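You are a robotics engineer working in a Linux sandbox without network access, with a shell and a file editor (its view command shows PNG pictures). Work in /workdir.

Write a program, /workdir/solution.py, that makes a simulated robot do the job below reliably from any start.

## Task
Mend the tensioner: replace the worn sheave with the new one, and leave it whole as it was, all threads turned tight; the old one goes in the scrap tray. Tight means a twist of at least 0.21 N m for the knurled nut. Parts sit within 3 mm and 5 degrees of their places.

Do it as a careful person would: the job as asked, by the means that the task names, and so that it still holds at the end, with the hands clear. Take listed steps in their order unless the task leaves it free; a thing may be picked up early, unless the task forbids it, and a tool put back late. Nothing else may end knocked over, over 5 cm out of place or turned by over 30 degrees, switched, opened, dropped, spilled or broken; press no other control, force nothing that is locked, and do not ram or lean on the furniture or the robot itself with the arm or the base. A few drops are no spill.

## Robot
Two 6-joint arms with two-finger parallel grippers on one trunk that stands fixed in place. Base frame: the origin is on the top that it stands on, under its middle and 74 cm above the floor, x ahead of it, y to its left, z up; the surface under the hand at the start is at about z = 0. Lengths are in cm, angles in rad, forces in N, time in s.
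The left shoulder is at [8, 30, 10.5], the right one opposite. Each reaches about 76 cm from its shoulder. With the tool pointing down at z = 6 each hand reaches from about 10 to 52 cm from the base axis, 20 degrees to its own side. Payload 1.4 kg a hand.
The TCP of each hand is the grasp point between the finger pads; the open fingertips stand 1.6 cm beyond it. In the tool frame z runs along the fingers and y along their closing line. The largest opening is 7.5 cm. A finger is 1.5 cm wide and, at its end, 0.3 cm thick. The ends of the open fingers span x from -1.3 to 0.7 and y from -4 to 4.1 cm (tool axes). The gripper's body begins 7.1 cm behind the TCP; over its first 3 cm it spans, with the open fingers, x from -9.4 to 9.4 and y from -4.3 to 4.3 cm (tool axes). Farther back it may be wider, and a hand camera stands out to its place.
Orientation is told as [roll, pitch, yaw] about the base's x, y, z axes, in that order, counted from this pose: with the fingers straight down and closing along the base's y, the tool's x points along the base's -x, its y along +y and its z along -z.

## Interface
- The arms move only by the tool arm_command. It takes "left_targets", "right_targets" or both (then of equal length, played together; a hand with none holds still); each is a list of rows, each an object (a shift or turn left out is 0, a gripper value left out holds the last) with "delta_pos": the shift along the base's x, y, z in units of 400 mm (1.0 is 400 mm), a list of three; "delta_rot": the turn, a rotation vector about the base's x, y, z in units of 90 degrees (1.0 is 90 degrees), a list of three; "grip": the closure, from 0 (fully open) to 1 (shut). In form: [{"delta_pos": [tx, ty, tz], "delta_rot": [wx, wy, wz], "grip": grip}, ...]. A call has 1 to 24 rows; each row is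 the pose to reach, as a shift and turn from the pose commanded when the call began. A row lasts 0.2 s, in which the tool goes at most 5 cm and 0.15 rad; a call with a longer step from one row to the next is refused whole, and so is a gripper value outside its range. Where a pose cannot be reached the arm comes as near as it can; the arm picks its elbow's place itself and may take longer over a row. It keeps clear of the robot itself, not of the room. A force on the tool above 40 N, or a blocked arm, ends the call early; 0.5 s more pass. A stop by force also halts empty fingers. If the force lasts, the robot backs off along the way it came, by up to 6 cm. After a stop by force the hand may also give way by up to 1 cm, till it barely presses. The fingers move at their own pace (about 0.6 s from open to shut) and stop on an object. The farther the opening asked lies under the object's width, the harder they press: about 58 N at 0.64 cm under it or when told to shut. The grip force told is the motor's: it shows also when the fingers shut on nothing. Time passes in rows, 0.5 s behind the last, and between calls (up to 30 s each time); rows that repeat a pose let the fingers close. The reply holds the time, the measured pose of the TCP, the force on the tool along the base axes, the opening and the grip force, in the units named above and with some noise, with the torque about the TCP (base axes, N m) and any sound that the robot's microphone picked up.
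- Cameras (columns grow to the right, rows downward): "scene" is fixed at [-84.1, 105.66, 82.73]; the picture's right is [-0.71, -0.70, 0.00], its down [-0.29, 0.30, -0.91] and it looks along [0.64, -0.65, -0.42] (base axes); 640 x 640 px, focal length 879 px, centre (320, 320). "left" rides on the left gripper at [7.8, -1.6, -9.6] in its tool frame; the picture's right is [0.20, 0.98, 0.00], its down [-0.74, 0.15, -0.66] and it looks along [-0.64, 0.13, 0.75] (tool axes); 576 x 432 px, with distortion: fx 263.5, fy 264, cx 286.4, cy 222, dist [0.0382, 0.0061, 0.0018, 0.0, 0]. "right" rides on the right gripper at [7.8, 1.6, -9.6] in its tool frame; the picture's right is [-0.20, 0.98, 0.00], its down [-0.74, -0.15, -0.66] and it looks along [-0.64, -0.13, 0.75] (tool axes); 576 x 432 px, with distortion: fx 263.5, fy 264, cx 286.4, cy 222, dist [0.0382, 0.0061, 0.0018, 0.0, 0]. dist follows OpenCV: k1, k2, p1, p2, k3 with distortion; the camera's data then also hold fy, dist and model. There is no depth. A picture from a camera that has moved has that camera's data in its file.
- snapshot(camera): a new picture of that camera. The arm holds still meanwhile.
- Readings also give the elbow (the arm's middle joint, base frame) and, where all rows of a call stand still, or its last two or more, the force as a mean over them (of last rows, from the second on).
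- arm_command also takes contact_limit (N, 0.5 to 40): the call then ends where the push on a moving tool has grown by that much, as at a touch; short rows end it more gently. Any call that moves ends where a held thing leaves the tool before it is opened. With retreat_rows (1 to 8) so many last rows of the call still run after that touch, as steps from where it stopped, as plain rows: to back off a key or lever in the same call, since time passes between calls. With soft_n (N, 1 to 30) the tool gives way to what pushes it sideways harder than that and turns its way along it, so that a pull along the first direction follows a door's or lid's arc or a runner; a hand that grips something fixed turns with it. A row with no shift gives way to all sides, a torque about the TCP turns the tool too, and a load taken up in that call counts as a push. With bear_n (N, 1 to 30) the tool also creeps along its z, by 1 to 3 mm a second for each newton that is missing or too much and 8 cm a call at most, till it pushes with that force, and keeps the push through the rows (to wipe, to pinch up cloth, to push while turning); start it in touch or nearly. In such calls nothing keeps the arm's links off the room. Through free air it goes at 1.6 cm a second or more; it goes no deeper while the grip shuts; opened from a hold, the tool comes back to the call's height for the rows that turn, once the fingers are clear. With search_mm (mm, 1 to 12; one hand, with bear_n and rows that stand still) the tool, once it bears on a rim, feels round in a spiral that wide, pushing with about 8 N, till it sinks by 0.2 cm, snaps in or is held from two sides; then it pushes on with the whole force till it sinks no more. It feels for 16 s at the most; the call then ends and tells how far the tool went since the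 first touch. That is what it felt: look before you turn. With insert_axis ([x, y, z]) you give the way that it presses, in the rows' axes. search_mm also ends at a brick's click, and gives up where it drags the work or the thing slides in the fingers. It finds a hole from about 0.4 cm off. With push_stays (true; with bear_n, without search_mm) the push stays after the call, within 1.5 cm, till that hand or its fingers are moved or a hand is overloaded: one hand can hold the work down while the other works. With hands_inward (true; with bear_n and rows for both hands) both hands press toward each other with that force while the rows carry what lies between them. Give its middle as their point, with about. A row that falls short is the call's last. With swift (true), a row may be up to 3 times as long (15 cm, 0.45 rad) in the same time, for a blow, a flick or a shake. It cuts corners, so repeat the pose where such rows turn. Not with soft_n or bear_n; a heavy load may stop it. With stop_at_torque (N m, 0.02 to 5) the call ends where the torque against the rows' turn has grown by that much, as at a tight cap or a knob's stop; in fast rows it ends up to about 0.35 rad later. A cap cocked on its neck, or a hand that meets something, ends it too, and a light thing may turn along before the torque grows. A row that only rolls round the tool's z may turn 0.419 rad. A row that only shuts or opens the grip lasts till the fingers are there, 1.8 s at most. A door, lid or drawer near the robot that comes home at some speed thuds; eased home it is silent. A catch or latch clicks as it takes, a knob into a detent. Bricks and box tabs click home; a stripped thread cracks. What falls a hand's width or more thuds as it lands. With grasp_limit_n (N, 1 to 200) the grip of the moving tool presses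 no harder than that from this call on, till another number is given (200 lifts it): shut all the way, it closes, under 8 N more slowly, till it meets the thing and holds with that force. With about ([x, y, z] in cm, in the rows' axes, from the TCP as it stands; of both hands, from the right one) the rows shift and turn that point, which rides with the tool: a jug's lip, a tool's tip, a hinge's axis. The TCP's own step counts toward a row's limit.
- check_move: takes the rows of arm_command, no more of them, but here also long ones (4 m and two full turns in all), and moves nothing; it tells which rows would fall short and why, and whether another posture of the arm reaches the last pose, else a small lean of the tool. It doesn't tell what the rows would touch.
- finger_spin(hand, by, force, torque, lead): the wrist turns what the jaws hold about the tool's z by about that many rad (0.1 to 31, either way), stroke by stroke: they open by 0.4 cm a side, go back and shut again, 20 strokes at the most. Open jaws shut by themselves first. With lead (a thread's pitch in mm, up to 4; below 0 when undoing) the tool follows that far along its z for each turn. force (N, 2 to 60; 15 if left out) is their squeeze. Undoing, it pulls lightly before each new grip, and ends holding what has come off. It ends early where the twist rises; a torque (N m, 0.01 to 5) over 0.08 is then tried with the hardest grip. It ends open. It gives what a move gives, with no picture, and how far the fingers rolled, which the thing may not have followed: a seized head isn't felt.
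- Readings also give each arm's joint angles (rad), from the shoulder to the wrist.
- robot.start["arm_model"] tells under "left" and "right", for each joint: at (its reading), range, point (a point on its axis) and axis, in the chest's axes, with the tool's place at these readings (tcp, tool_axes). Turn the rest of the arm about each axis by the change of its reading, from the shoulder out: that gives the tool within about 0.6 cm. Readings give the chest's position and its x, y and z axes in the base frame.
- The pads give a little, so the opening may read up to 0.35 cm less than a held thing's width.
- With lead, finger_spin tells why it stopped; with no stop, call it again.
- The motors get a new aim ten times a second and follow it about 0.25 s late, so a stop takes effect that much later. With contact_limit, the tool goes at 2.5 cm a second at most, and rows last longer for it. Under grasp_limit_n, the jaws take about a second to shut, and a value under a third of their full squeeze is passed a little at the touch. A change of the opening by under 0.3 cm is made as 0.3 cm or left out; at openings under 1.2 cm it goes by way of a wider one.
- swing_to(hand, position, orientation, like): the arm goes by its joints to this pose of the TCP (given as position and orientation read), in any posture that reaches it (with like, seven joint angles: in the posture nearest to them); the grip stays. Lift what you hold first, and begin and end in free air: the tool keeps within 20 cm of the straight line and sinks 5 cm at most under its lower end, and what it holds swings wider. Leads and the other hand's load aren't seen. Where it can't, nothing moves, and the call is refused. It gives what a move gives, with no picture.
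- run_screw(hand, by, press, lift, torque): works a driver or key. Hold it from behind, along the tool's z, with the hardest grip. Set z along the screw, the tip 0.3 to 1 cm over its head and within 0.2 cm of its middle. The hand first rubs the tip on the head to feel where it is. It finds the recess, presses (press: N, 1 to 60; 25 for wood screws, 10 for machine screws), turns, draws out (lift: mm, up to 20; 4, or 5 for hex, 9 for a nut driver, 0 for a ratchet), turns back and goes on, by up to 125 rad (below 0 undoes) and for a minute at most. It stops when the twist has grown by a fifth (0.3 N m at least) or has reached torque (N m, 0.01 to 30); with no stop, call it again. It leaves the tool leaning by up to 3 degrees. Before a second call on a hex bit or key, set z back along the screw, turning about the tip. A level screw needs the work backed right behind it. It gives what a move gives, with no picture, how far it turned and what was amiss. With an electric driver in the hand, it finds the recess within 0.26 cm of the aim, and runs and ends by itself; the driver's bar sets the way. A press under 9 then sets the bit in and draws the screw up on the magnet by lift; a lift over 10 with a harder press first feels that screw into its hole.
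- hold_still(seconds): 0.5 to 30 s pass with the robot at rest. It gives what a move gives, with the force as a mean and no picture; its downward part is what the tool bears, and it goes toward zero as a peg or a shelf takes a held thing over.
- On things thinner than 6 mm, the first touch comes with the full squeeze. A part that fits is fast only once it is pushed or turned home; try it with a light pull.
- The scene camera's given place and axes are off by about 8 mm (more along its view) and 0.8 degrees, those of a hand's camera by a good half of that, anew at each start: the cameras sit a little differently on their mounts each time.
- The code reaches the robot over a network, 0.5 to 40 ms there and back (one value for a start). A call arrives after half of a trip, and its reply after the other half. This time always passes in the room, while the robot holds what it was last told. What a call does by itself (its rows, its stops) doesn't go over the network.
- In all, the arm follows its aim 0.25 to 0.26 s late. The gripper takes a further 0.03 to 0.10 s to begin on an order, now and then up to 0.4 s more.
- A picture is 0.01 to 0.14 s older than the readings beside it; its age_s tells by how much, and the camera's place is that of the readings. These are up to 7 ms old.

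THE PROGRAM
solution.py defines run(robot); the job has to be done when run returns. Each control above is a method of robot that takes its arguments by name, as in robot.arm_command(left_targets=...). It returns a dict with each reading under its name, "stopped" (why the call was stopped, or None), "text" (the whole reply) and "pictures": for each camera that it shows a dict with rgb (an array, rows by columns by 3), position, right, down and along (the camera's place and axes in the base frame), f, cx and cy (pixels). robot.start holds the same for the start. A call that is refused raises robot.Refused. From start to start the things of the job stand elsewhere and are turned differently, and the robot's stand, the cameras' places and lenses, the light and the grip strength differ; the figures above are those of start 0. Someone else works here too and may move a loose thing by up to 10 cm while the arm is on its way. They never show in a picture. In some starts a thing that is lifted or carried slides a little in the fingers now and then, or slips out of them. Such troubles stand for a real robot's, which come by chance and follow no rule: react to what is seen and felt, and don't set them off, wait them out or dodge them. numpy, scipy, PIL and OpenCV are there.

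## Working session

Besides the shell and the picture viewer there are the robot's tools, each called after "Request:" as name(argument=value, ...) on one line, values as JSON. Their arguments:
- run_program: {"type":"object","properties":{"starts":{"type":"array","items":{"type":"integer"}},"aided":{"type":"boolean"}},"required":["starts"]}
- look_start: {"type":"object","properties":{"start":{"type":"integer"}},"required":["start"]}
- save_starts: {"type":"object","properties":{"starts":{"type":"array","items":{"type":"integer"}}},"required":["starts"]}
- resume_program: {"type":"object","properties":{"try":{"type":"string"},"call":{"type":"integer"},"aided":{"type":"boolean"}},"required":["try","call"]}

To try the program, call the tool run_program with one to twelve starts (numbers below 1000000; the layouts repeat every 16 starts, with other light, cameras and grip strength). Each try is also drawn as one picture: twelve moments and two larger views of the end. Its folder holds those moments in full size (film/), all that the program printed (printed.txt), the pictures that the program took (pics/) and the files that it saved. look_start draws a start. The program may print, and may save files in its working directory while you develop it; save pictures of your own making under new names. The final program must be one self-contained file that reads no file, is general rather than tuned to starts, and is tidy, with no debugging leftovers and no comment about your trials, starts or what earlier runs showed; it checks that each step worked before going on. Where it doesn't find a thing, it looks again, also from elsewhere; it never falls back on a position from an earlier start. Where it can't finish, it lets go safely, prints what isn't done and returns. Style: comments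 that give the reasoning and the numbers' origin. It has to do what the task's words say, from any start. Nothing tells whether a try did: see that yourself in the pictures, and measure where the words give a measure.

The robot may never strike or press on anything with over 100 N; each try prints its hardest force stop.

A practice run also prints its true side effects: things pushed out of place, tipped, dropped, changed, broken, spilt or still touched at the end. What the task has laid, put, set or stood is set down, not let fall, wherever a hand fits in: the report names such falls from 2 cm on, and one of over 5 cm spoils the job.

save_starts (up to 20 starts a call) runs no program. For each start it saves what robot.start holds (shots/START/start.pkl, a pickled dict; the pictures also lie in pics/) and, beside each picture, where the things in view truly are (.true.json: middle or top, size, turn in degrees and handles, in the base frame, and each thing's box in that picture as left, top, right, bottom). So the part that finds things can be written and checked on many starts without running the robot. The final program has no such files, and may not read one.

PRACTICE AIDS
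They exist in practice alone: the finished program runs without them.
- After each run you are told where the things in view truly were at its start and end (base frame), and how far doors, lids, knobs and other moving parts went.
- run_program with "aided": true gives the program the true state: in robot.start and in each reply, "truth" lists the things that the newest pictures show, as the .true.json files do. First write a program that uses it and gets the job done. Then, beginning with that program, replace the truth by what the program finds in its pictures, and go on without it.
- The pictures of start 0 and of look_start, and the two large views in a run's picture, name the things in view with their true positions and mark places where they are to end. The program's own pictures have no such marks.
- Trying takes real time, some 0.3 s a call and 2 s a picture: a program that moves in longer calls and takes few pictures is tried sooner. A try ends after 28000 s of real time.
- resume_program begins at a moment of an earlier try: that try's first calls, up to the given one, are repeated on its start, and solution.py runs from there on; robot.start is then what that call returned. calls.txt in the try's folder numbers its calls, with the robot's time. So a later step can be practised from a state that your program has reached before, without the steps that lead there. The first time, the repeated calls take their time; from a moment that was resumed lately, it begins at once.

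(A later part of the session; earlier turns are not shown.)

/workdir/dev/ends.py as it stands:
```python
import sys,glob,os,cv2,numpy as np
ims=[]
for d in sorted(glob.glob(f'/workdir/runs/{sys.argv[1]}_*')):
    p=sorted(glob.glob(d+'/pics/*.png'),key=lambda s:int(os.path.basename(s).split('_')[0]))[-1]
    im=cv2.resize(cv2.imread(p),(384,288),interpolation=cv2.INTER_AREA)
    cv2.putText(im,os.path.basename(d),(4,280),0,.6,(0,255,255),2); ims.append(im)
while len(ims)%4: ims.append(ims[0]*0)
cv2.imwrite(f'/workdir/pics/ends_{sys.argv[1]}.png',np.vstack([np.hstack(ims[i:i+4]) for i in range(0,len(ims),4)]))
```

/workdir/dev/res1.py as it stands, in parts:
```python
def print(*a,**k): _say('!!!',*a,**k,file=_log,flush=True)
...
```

Request:
run_program(starts=[70000,70001,70002,70003,70004,70005,70006,70007,70008,70009,70010,70011])

```text
start 70000: the program ran to its end; ended at 921 s after 630 calls; force stops 0; side effects: none; picture: runs/060_start70000/film.png
truly, at the start (base frame, cm): sheave middle [25.5, 10.5, 3.0], turned -90.0 degrees; sheave middle [25.5, -0.5, 3.0], turned -90.0 degrees; sheave middle [25.5, 10.5, 6.3], turned -90.0 degrees; shaft spacer middle [25.5, 10.5, 8.0], turned -90.0 degrees; sheave middle [23.2, 32.9, 1.2], turned 83.0 degrees; shaft spacer middle [25.5, -0.5, 8.0], turned -90.0 degrees; tie bar middle [25.5, 5.0, 9.0], turned -90.0 degrees; knurled nut middle [25.5, 10.5, 10.2], turned -90.0 degrees; knurled nut middle [25.5, -0.5, 10.2], turned -90.0 degrees; worn sheave middle [25.5, -0.5, 6.3], turned -90.0 degrees; scrap top [21.2, -21.8, 0.4], turned -73.0 degrees; scrap tray middle [21.2, -21.8, 1.6], turned -73.0 degrees; repair clipboard middle [58.0, -43.0, 0.6], turned -99.0 degrees; tensioner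 leaflet middle [53.3, 1.0, 13.3], turned -78.0 degrees
truly, at the end (base frame, cm): sheave middle [25.5, 10.5, 3.0], turned -90.0 degrees; sheave middle [25.5, -0.5, 3.0], turned -90.0 degrees; sheave middle [25.5, 10.5, 6.3], turned -90.0 degrees; shaft spacer middle [25.5, 10.5, 8.0], turned -90.0 degrees; sheave middle [25.5, -0.5, 6.3], turned -44.0 degrees; shaft spacer middle [25.5, -0.5, 8.0], turned -91.0 degrees; tie bar middle [25.4, 5.0, 9.0], turned -90.0 degrees; knurled nut middle [25.5, 10.5, 10.2], turned 178.0 degrees; knurled nut middle [25.5, -0.5, 10.2], turned -172.0 degrees; worn sheave middle [21.0, -21.6, 1.6], turned -60.0 degrees; scrap top [21.2, -21.8, 0.4], turned -73.0 degrees; scrap tray middle [21.2, -21.8, 1.6], turned -73.0 degrees; repair clipboard middle [58.0, -43.0, 0.6], turned -99.0 degrees

start 70001: the program ran to its end; ended at 943 s after 633 calls; force stops 0; side effects: none; picture: runs/060_start70001/film.png
truly, at the start (base frame, cm): sheave middle [30.5, 0.5, 3.0], turned -90.0 degrees; sheave middle [30.5, -10.5, 3.0], turned -90.0 degrees; sheave middle [30.5, 0.5, 6.3], turned -90.0 degrees; shaft spacer middle [30.5, 0.5, 8.0], turned -90.0 degrees; sheave middle [31.9, 20.1, 1.2], turned 78.0 degrees; shaft spacer middle [30.5, -10.5, 8.0], turned -90.0 degrees; tie bar middle [30.5, -5.0, 9.0], turned -90.0 degrees; knurled nut middle [30.5, 0.5, 10.2], turned -90.0 degrees; knurled nut middle [30.5, -10.5, 10.2], turned -90.0 degrees; worn sheave middle [30.5, -10.5, 6.3], turned -90.0 degrees; scrap top [23.9, -25.7, 0.4], turned -91.0 degrees; scrap tray middle [23.9, -25.7, 1.6], turned -91.0 degrees; tensioner leaflet middle [56.4, -6.4, 13.3], turned -74.0 degrees; sheave grease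 tin middle [68.0, 40.0, 3.8], turned -131.0 degrees; repair clipboard middle [63.0, -53.0, 0.6], turned -99.0 degrees
truly, at the end (base frame, cm): sheave middle [30.5, 0.5, 3.0], turned -90.0 degrees; sheave middle [30.5, -10.5, 3.0], turned -90.0 degrees; sheave middle [30.5, 0.5, 6.3], turned -90.0 degrees; shaft spacer middle [30.5, 0.5, 8.0], turned -90.0 degrees; sheave middle [30.5, -10.5, 6.3], turned 33.0 degrees; shaft spacer middle [30.5, -10.5, 8.0], turned -89.0 degrees; tie bar middle [30.5, -5.1, 9.0], turned -90.0 degrees; knurled nut middle [30.5, 0.5, 10.2], turned 173.0 degrees; knurled nut middle [30.5, -10.5, 10.2], turned 171.0 degrees; worn sheave middle [23.9, -25.4, 1.6], turned -55.0 degrees; scrap top [23.9, -25.7, 0.4], turned -91.0 degrees; scrap tray middle [23.9, -25.7, 1.6], turned -91.0 degrees; repair clipboard middle [63.0, -53.0, 0.6], turned -99.0 degrees
Trying again: the new sheave is not where it was.

start 70002: the program ran to its end; ended at 946 s after 681 calls; force stops 0; side effects: none; picture: runs/060_start70002/film.png
truly, at the start (base frame, cm): sheave middle [30.5, 0.5, 3.0], turned -90.0 degrees; sheave middle [30.5, -10.5, 3.0], turned -90.0 degrees; sheave middle [30.5, 0.5, 6.3], turned -90.0 degrees; shaft spacer middle [30.5, 0.5, 8.0], turned -90.0 degrees; sheave middle [9.3, 12.9, 1.2], turned -123.0 degrees; shaft spacer middle [30.5, -10.5, 8.0], turned -90.0 degrees; tie bar middle [30.5, -5.0, 9.0], turned -90.0 degrees; knurled nut middle [30.5, 0.5, 10.2], turned -90.0 degrees; knurled nut middle [30.5, -10.5, 10.2], turned -90.0 degrees; worn sheave middle [30.5, -10.5, 6.3], turned -90.0 degrees; scrap top [22.5, -33.6, 0.4], turned -107.0 degrees; scrap tray middle [22.5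, -33.6, 1.6], turned -107.0 degrees; sheave grease tin middle [68.0, 40.0, 3.8], turned -131.0 degrees; tensioner leaflet middle [63.3, 7.9, 13.3], turned -90.0 degrees; repair clipboard middle [63.0, -53.0, 0.6], turned -99.0 degrees
truly, at the end (base frame, cm): sheave middle [30.5, 0.5, 3.0], turned -90.0 degrees; sheave middle [30.5, -10.5, 3.0], turned -90.0 degrees; sheave middle [30.5, 0.5, 6.3], turned -90.0 degrees; shaft spacer middle [30.5, 0.5, 8.0], turned -90.0 degrees; sheave middle [30.5, -10.5, 6.3], turned 155.0 degrees; shaft spacer middle [30.5, -10.5, 8.0], turned -84.0 degrees; tie bar middle [30.5, -5.1, 9.0], turned -90.0 degrees; knurled nut middle [30.5, 0.5, 10.2], turned 172.0 degrees; knurled nut middle [30.5, -10.5, 10.2], turned 170.0 degrees; worn sheave middle [22.5, -33.5, 1.6], turned -81.0 degrees; scrap top [22.5, -33.6, 0.4], turned -107.0 degrees; scrap tray middle [22.5, -33.6, 1.6], turned -107.0 degrees; repair clipboard middle [63.0, -53.0, 0.6], turned -99.0 degrees

start 70003: the program ran to its end; ended at 1004 s after 730 calls; force stops 0; side effects: none; picture: runs/060_start70003/film.png
truly, at the start (base frame, cm): sheave middle [25.5, -4.5, 3.0], turned -90.0 degrees; sheave middle [25.5, -15.5, 3.0], turned -90.0 degrees; sheave middle [25.5, -4.5, 6.3], turned -90.0 degrees; sheave middle [14.2, 18.3, 1.2], turned -4.0 degrees; tie bar middle [25.5, -10.0, 9.0], turned -90.0 degrees; knurled nut middle [25.5, -4.5, 10.2], turned -90.0 degrees; knurled nut middle [25.5, -15.5, 10.2], turned -90.0 degrees; worn sheave middle [25.5, -15.5, 6.3], turned -90.0 degrees; scrap top [37.9, -32.0, 0.4], turned -93.0 degrees; scrap tray middle [37.9, -32.0, 1.6], turned -93.0 degrees; sheave grease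 tin middle [63.0, 35.0, 3.8], turned -131.0 degrees; tensioner leaflet middle [59.6, -7.3, 13.3], turned -90.0 degrees; repair clipboard middle [58.0, -58.0, 0.6], turned -99.0 degrees
truly, at the end (base frame, cm): sheave middle [25.5, -4.5, 3.0], turned -90.0 degrees; sheave middle [25.5, -15.5, 3.0], turned -90.0 degrees; shaft spacer middle [25.5, -15.5, 4.7], turned -90.0 degrees; sheave middle [25.5, -4.5, 6.3], turned -90.0 degrees; shaft spacer middle [25.5, -4.5, 8.0], turned -90.0 degrees; sheave middle [25.5, -15.5, 6.3], turned -45.0 degrees; tie bar middle [25.5, -10.1, 9.0], turned -90.0 degrees; knurled nut middle [25.5, -4.5, 10.2], turned -174.0 degrees; knurled nut middle [25.5, -15.5, 10.2], turned 168.0 degrees; worn sheave middle [38.3, -32.0, 1.6], turned -126.0 degrees; scrap top [37.9, -32.0, 0.4], turned -93.0 degrees; scrap tray middle [37.9, -32.0, 1.6], turned -93.0 degrees; repair clipboard middle [58.0, -58.0, 0.6], turned -99.0 degrees; sheave grease tin middle [63.0, 35.0, 3.8], turned -131.0 degrees

start 70004: the program ran to its end; ended at 1123 s after 748 calls; force stops 0; side effects: none; picture: runs/060_start70004/film.png
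truly, at the start (base frame, cm): sheave middle [25.5, 0.5, 3.0], turned -90.0 degrees; sheave middle [25.5, -10.5, 3.0], turned -90.0 degrees; sheave middle [25.5, 0.5, 6.3], turned -90.0 degrees; shaft spacer middle [25.5, 0.5, 8.0], turned -90.0 degrees; sheave middle [9.0, 14.1, 1.2], turned -131.0 degrees; shaft spacer middle [25.5, -10.5, 8.0], turned -90.0 degrees; tie bar middle [25.5, -5.0, 9.0], turned -90.0 degrees; knurled nut middle [25.5, 0.5, 10.2], turned -90.0 degrees; knurled nut middle [25.5, -10.5, 10.2], turned -90.0 degrees; worn sheave middle [25.5, -10.5, 6.3], turned -90.0 degrees; scrap top [25.1, -28.5, 0.4], turned -88.0 degrees; scrap tray middle [25.1, -28.5, 1.6], turned -88.0 degrees; tensioner leaflet middle [49.1, 8.7, 13.3], turned -86.0 degrees; repair clipboard middle [58.0, -53.0, 0.6], turned -99.0 degrees; sheave grease tin middle [63.0, 40.0, 3.8], turned -131.0 degrees
truly, at the end (base frame, cm): sheave middle [25.5, 0.5, 3.0], turned -90.0 degrees; sheave middle [25.5, -10.5, 3.0], turned -90.0 degrees; sheave middle [25.5, 0.5, 6.3], turned -90.0 degrees; shaft spacer middle [25.5, 0.5, 8.0], turned -90.0 degrees; sheave middle [25.5, -10.5, 6.3], turned 158.0 degrees; shaft spacer middle [25.5, -10.5, 8.0], turned -89.0 degrees; tie bar middle [25.5, -4.9, 9.0], turned -90.0 degrees; knurled nut middle [25.5, 0.5, 10.2], turned 133.0 degrees; knurled nut middle [25.5, -10.5, 10.2], turned 177.0 degrees; worn sheave middle [25.0, -28.5, 1.6], turned -69.0 degrees; scrap top [25.1, -28.5, 0.4], turned -88.0 degrees; scrap tray middle [25.1, -28.5, 1.6], turned -88.0 degrees; repair clipboard middle [58.0, -53.0, 0.6], turned -99.0 degrees; tensioner leaflet middle [49.1, 8.7, 13.3], turned -86.0 degrees
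Trying again: the right arm stopped: stopped in row 7 (right hand): the held thing left the tool; the commanded pose is now the measured one.
Trying again: the new sheave is not where it was.
Trying again: the new sheave is not where it was.

start 70005: the program ran to its end; ended at 1062 s after 695 calls; force stops 0; side effects: none; picture: runs/060_start70005/film.png
truly, at the start (base frame, cm): sheave middle [30.5, 10.5, 3.0], turned -90.0 degrees; sheave middle [30.5, -0.5, 3.0], turned -90.0 degrees; sheave middle [30.5, 10.5, 6.3], turned -90.0 degrees; sheave middle [25.7, 25.6, 1.2], turned 142.0 degrees; tie bar middle [30.5, 5.0, 9.0], turned -90.0 degrees; knurled nut middle [30.5, 10.5, 10.2], turned -90.0 degrees; knurled nut middle [30.5, -0.5, 10.2], turned -90.0 degrees; worn sheave middle [30.5, -0.5, 6.3], turned -90.0 degrees; scrap tray middle [23.2, -23.8, 1.6], turned -76.0 degrees; tensioner leaflet middle [54.4, 2.7, 13.3], turned -108.0 degrees; repair clipboard middle [63.0, -43.0, 0.6], turned -99.0 degrees; sheave grease tin middle [68.0, 50.0, 3.8], turned -131.0 degrees
truly, at the end (base frame, cm): sheave middle [30.5, 10.5, 3.0], turned -90.0 degrees; sheave middle [30.5, -0.5, 3.0], turned -90.0 degrees; sheave middle [30.5, 10.5, 6.3], turned -90.0 degrees; shaft spacer middle [30.5, 10.5, 8.0], turned -90.0 degrees; sheave middle [30.5, -0.5, 6.3], turned 45.0 degrees; shaft spacer middle [30.5, -0.5, 8.0], turned -95.0 degrees; tie bar middle [30.5, 4.9, 9.0], turned -89.0 degrees; knurled nut middle [30.5, 10.5, 10.2], turned -175.0 degrees; knurled nut middle [30.5, -0.5, 10.2], turned -155.0 degrees; worn sheave middle [23.2, -23.8, 1.6], turned -75.0 degrees; scrap tray middle [23.2, -23.8, 1.6], turned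 -76.0 degrees; repair clipboard middle [63.0, -43.0, 0.6], turned -99.0 degrees; sheave grease tin middle [68.0, 50.0, 3.8], turned -131.0 degrees
Trying again: the right arm stopped: stopped in row 11 (right hand): the held thing left the tool; the commanded pose is now the measured one.
Trying again: the right upper spacer is not where it was.

start 70006: the program ran to its end; ended at 936 s after 656 calls; force stops 0; side effects: none; picture: runs/060_start70006/film.png
truly, at the start (base frame, cm): sheave middle [30.5, -4.5, 3.0], turned -90.0 degrees; sheave middle [30.5, -15.5, 3.0], turned -90.0 degrees; sheave middle [30.5, -4.5, 6.3], turned -90.0 degrees; shaft spacer middle [30.5, -4.5, 8.0], turned -90.0 degrees; sheave middle [17.6, 12.3, 1.2], turned 13.0 degrees; tie bar middle [30.5, -10.0, 9.0], turned -90.0 degrees; knurled nut middle [30.5, -4.5, 10.2], turned -90.0 degrees; knurled nut middle [30.5, -15.5, 10.2], turned -90.0 degrees; worn sheave middle [30.5, -15.5, 6.3], turned -90.0 degrees; scrap top [23.8, -36.6, 0.4], turned -70.0 degrees; scrap tray middle [23.8, -36.6, 1.6], turned -70.0 degrees; tensioner leaflet middle [52.8, -9.0, 13.3], turned -86.0 degrees; sheave grease tin middle [68.0, 35.0, 3.8], turned -131.0 degrees; repair clipboard middle [63.0, -58.0, 0.6], turned -99.0 degrees
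truly, at the end (base frame, cm): sheave middle [30.5, -4.5, 3.0], turned -90.0 degrees; sheave middle [30.5, -15.5, 3.0], turned -90.0 degrees; sheave middle [30.5, -4.5, 6.3], turned -90.0 degrees; sheave middle [30.5, -15.5, 6.3], turned -34.0 degrees; tie bar middle [30.4, -10.1, 9.0], turned -90.0 degrees; knurled nut middle [30.5, -4.5, 10.2], turned 175.0 degrees; knurled nut middle [30.5, -15.5, 10.2], turned 159.0 degrees; worn sheave middle [24.0, -36.5, 1.6], turned -78.0 degrees; scrap top [23.8, -36.6, 0.4], turned -70.0 degrees; scrap tray middle [23.8, -36.6, 1.6], turned -70.0 degrees; repair clipboard middle [63.0, -58.0, 0.6], turned -99.0 degrees

start 70007: the program ran to its end; ended at 934 s after 653 calls; force stops 0; side effects: none; picture: runs/060_start70007/film.png
truly, at the start (base frame, cm): sheave middle [30.5, 15.5, 3.0], turned -90.0 degrees; sheave middle [30.5, 4.5, 3.0], turned -90.0 degrees; sheave middle [30.5, 15.5, 6.3], turned -90.0 degrees; shaft spacer middle [30.5, 15.5, 8.0], turned -90.0 degrees; sheave middle [28.9, 33.1, 1.2], turned 111.0 degrees; shaft spacer middle [30.5, 4.5, 8.0], turned -90.0 degrees; tie bar middle [30.5, 10.0, 9.0], turned -90.0 degrees; knurled nut middle [30.5, 15.5, 10.2], turned -90.0 degrees; knurled nut middle [30.5, 4.5, 10.2], turned -90.0 degrees; worn sheave middle [30.5, 4.5, 6.3], turned -90.0 degrees; scrap top [27.6, -11.7, 0.4], turned -102.0 degrees; tensioner leaflet middle [53.6, 21.3, 13.3], turned -100.0 degrees; scrap tray middle [27.6, -11.7, 1.6], turned -102.0 degrees; repair clipboard middle [63.0, -38.0, 0.6], turned -99.0 degrees
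truly, at the end (base frame, cm): sheave middle [30.5, 15.5, 3.0], turned -90.0 degrees; sheave middle [30.5, 4.5, 3.0], turned -90.0 degrees; sheave middle [30.5, 15.5, 6.3], turned -90.0 degrees; shaft spacer middle [30.5, 15.5, 8.0], turned -90.0 degrees; sheave middle [30.5, 4.5, 6.3], turned 58.0 degrees; shaft spacer middle [30.5, 4.5, 8.0], turned -90.0 degrees; tie bar middle [30.4, 9.9, 9.0], turned -90.0 degrees; knurled nut middle [30.5, 15.5, 10.2], turned -168.0 degrees; knurled nut middle [30.5, 4.5, 10.2], turned 176.0 degrees; worn sheave middle [27.6, -11.7, 1.6], turned -106.0 degrees; scrap top [27.6, -11.7, 0.4], turned -102.0 degrees; tensioner leaflet middle [53.6, 21.3, 13.3], turned -100.0 degrees; scrap tray middle [27.6, -11.7, 1.6], turned -102.0 degrees; repair clipboard middle [63.0, -38.0, 0.6], turned -99.0 degrees; sheave grease tin middle [68.0, 55.0, 3.8], turned -131.0 degrees

start 70008: the program ran to its end; ended at 929 s after 659 calls; force stops 0; side effects: none; picture: runs/060_start70008/film.png
truly, at the start (base frame, cm): sheave middle [30.5, -4.5, 3.0], turned -90.0 degrees; sheave middle [30.5, -15.5, 3.0], turned -90.0 degrees; sheave middle [30.5, -4.5, 6.3], turned -90.0 degrees; sheave middle [13.3, 10.5, 1.2], turned -22.0 degrees; tie bar middle [30.5, -10.0, 9.0], turned -90.0 degrees; knurled nut middle [30.5, -4.5, 10.2], turned -90.0 degrees; knurled nut middle [30.5, -15.5, 10.2], turned -90.0 degrees; worn sheave middle [30.5, -15.5, 6.3], turned -90.0 degrees; scrap top [22.8, -36.3, 0.4], turned -81.0 degrees; scrap tray middle [22.8, -36.3, 1.6], turned -81.0 degrees; tensioner leaflet middle [60.0, -14.9, 13.3], turned -102.0 degrees; sheave grease tin middle [68.0, 35.0, 3.8], turned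 -131.0 degrees; repair clipboard middle [63.0, -58.0, 0.6], turned -99.0 degrees
truly, at the end (base frame, cm): sheave middle [30.5, -4.5, 3.0], turned -90.0 degrees; sheave middle [30.5, -15.5, 3.0], turned -90.0 degrees; sheave middle [30.5, -4.5, 6.3], turned -90.0 degrees; sheave middle [30.5, -15.5, 6.3], turned -145.0 degrees; tie bar middle [30.5, -10.0, 9.0], turned -90.0 degrees; knurled nut middle [30.5, -4.5, 10.2], turned -180.0 degrees; knurled nut middle [30.5, -15.5, 10.2], turned 162.0 degrees; worn sheave middle [22.8, -36.3, 1.6], turned -81.0 degrees; scrap top [22.8, -36.3, 0.4], turned -81.0 degrees; scrap tray middle [22.8, -36.3, 1.6], turned -81.0 degrees; repair clipboard middle [63.0, -58.0, 0.6], turned -99.0 degrees
Trying again: the new sheave is not where it was.
Trying again: the new sheave is not where it was.

start 70009: the program ran to its end; ended at 1011 s after 750 calls; force stops 0; side effects: none; picture: runs/060_start70009/film.png
truly, at the start (base frame, cm): sheave middle [30.5, 5.5, 3.0], turned -90.0 degrees; sheave middle [30.5, -5.5, 3.0], turned -90.0 degrees; sheave middle [30.5, 5.5, 6.3], turned -90.0 degrees; shaft spacer middle [30.5, 5.5, 8.0], turned -90.0 degrees; sheave middle [27.8, 22.6, 1.2], turned -116.0 degrees; shaft spacer middle [30.5, -5.5, 8.0], turned -90.0 degrees; tie bar middle [30.5, 0.0, 9.0], turned -90.0 degrees; knurled nut middle [30.5, 5.5, 10.2], turned -90.0 degrees; knurled nut middle [30.5, -5.5, 10.2], turned -90.0 degrees; worn sheave middle [30.5, -5.5, 6.3], turned -90.0 degrees; tensioner leaflet middle [52.3, 9.9, 13.3], turned -89.0 degrees; scrap tray middle [20.1, -23.0, 1.6], turned -84.0 degrees; repair clipboard middle [63.0, -48.0, 0.6], turned -99.0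 degrees; sheave grease tin middle [68.0, 45.0, 3.8], turned -131.0 degrees
truly, at the end (base frame, cm): sheave middle [30.5, 5.5, 3.0], turned -90.0 degrees; sheave middle [30.5, -5.5, 3.0], turned -90.0 degrees; sheave middle [30.5, 5.5, 6.3], turned -90.0 degrees; shaft spacer middle [30.5, 5.5, 8.0], turned -90.0 degrees; sheave middle [30.5, -5.5, 6.3], turned -152.0 degrees; shaft spacer middle [30.5, -5.5, 8.0], turned -90.0 degrees; tie bar middle [30.5, -0.1, 9.0], turned -90.0 degrees; knurled nut middle [30.5, 5.5, 10.2], turned 179.0 degrees; knurled nut middle [30.5, -5.5, 10.2], turned 179.0 degrees; worn sheave middle [20.1, -22.6, 1.6], turned -48.0 degrees; scrap tray middle [20.1, -23.0, 1.6], turned -84.0 degrees; repair clipboard middle [63.0, -48.0, 0.6], turned -99.0 degrees
Trying again: the scrap tray is not where it was.

start 70010: the program ran to its end; ended at 1069 s after 695 calls; force stops 0; side effects: none; picture: runs/060_start70010/film.png
truly, at the start (base frame, cm): sheave middle [30.5, 5.5, 3.0], turned -90.0 degrees; sheave middle [30.5, -5.5, 3.0], turned -90.0 degrees; sheave middle [30.5, 5.5, 6.3], turned -90.0 degrees; shaft spacer middle [30.5, 5.5, 8.0], turned -90.0 degrees; sheave middle [34.1, 23.8, 1.2], turned -172.0 degrees; tie bar middle [30.5, 0.0, 9.0], turned -90.0 degrees; knurled nut middle [30.5, 5.5, 10.2], turned -90.0 degrees; knurled nut middle [30.5, -5.5, 10.2], turned -90.0 degrees; worn sheave middle [30.5, -5.5, 6.3], turned -90.0 degrees; scrap top [28.1, -22.9, 0.4], turned -77.0 degrees; scrap tray middle [28.1, -22.9, 1.6], turned -77.0 degrees; tensioner leaflet middle [56.3, -9.9, 13.3], turned -74.0 degrees; repair clipboard middle [63.0, -48.0, 0.6], turned -99.0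 degrees; sheave grease tin middle [68.0, 45.0, 3.8], turned -131.0 degrees
truly, at the end (base frame, cm): sheave middle [30.5, 5.5, 3.0], turned -90.0 degrees; sheave middle [30.5, -5.5, 3.0], turned -90.0 degrees; sheave middle [30.5, 5.5, 6.3], turned -90.0 degrees; shaft spacer middle [30.5, 5.5, 8.0], turned -90.0 degrees; sheave middle [30.5, -5.5, 6.3], turned 147.0 degrees; shaft spacer middle [30.5, -5.5, 8.0], turned -90.0 degrees; tie bar middle [30.4, 0.0, 9.0], turned -90.0 degrees; knurled nut middle [30.5, 5.5, 10.2], turned 178.0 degrees; knurled nut middle [30.5, -5.5, 10.2], turned 175.0 degrees; worn sheave middle [28.1, -23.0, 1.6], turned -117.0 degrees; scrap top [28.1, -22.9, 0.4], turned -77.0 degrees; scrap tray middle [28.1, -22.9, 1.6], turned -77.0 degrees; repair clipboard middle [63.0, -48.0, 0.6], turned -99.0 degrees
Trying again: the left arm stopped: stopped in row 10 (left hand): the held thing left the tool; the commanded pose is now the measured one.

start 70011: the program ran to its end; ended at 926 s after 649 calls; force stops 0; side effects: none; picture: runs/060_start70011/film.png
truly, at the start (base frame, cm): sheave middle [30.5, 10.5, 3.0], turned -90.0 degrees; sheave middle [30.5, -0.5, 3.0], turned -90.0 degrees; sheave middle [30.5, 10.5, 6.3], turned -90.0 degrees; shaft spacer middle [30.5, 10.5, 8.0], turned -90.0 degrees; sheave middle [33.4, 31.2, 1.2], turned 11.0 degrees; shaft spacer middle [30.5, -0.5, 8.0], turned -90.0 degrees; tie bar middle [30.5, 5.0, 9.0], turned -90.0 degrees; knurled nut middle [30.5, 10.5, 10.2], turned -90.0 degrees; knurled nut middle [30.5, -0.5, 10.2], turned -90.0 degrees; worn sheave middle [30.5, -0.5, 6.3], turned -90.0 degrees; scrap top [24.9, -21.8, 0.4], turned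 -67.0 degrees; scrap tray middle [24.9, -21.8, 1.6], turned -67.0 degrees; repair clipboard middle [63.0, -43.0, 0.6], turned -99.0 degrees; tensioner leaflet middle [52.5, -1.4, 13.3], turned -107.0 degrees; sheave grease tin middle [68.0, 50.0, 3.8], turned -131.0 degrees
truly, at the end (base frame, cm): sheave middle [30.5, 10.5, 3.0], turned -90.0 degrees; sheave middle [30.5, -0.5, 3.0], turned -90.0 degrees; sheave middle [30.5, 10.5, 6.3], turned -90.0 degrees; shaft spacer middle [30.5, 10.5, 8.0], turned -90.0 degrees; sheave middle [30.5, -0.5, 6.3], turned -42.0 degrees; shaft spacer middle [30.5, -0.5, 8.0], turned -92.0 degrees; tie bar middle [30.5, 4.9, 9.0], turned -90.0 degrees; knurled nut middle [30.5, 10.5, 10.2], turned -175.0 degrees; knurled nut middle [30.5, -0.5, 10.2], turned -178.0 degrees; worn sheave middle [24.8, -21.8, 1.6], turned -118.0 degrees; scrap top [24.9, -21.8, 0.4], turned -67.0 degrees; scrap tray middle [24.9, -21.8, 1.6], turned -67.0 degrees; repair clipboard middle [63.0, -43.0, 0.6], turned -99.0 degrees; sheave grease tin middle [68.0, 50.0, 3.8], turned -131.0 degrees
```

```bash
cd /workdir && python dev/ends.py 060; grep -h -o '"name": "scrap tray"[^}]*' shots/9/pics/000_scene.true.json | head -2; python - <<'E'
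import json
for k in (9,25,41):
    for t in json.load(open(f'/workdir/shots/{k}/pics/000_scene.true.json'))['things']:
        if 'tray' in t['name']: print(k,t)
E
ls runs/060_start70009
```

```text
"name": "scrap tray", "centre": [20.1, -23.0, 1.6], "size": [15.0, 13.5, 3.2], "yaw": -84.0, "tilt": 0, "foot_top_z": [0.0, 3.2], "box": [295, 534, 498, 640]
9 {'name': 'scrap tray', 'centre': [20.1, -23.0, 1.6], 'size': [15.0, 13.5, 3.2], 'yaw': -84.0, 'tilt': 0, 'foot_top_z': [0.0, 3.2], 'box': [295, 534, 498, 640]}
25 {'name': 'scrap tray', 'centre': [20.1, -23.0, 1.6], 'size': [15.0, 13.5, 3.2], 'yaw': -84.0, 'tilt': 0, 'foot_top_z': [0.0, 3.2], 'box': [310, 465, 502, 627]}
41 {'name': 'scrap tray', 'centre': [20.1, -23.0, 1.6], 'size': [15.0, 13.5, 3.2], 'yaw': -84.0, 'tilt': 0, 'foot_top_z': [0.0, 3.2], 'box': [316, 488, 508, 616]}
calls.txt
film
film.png
pics
printed.txt
solution.py
```

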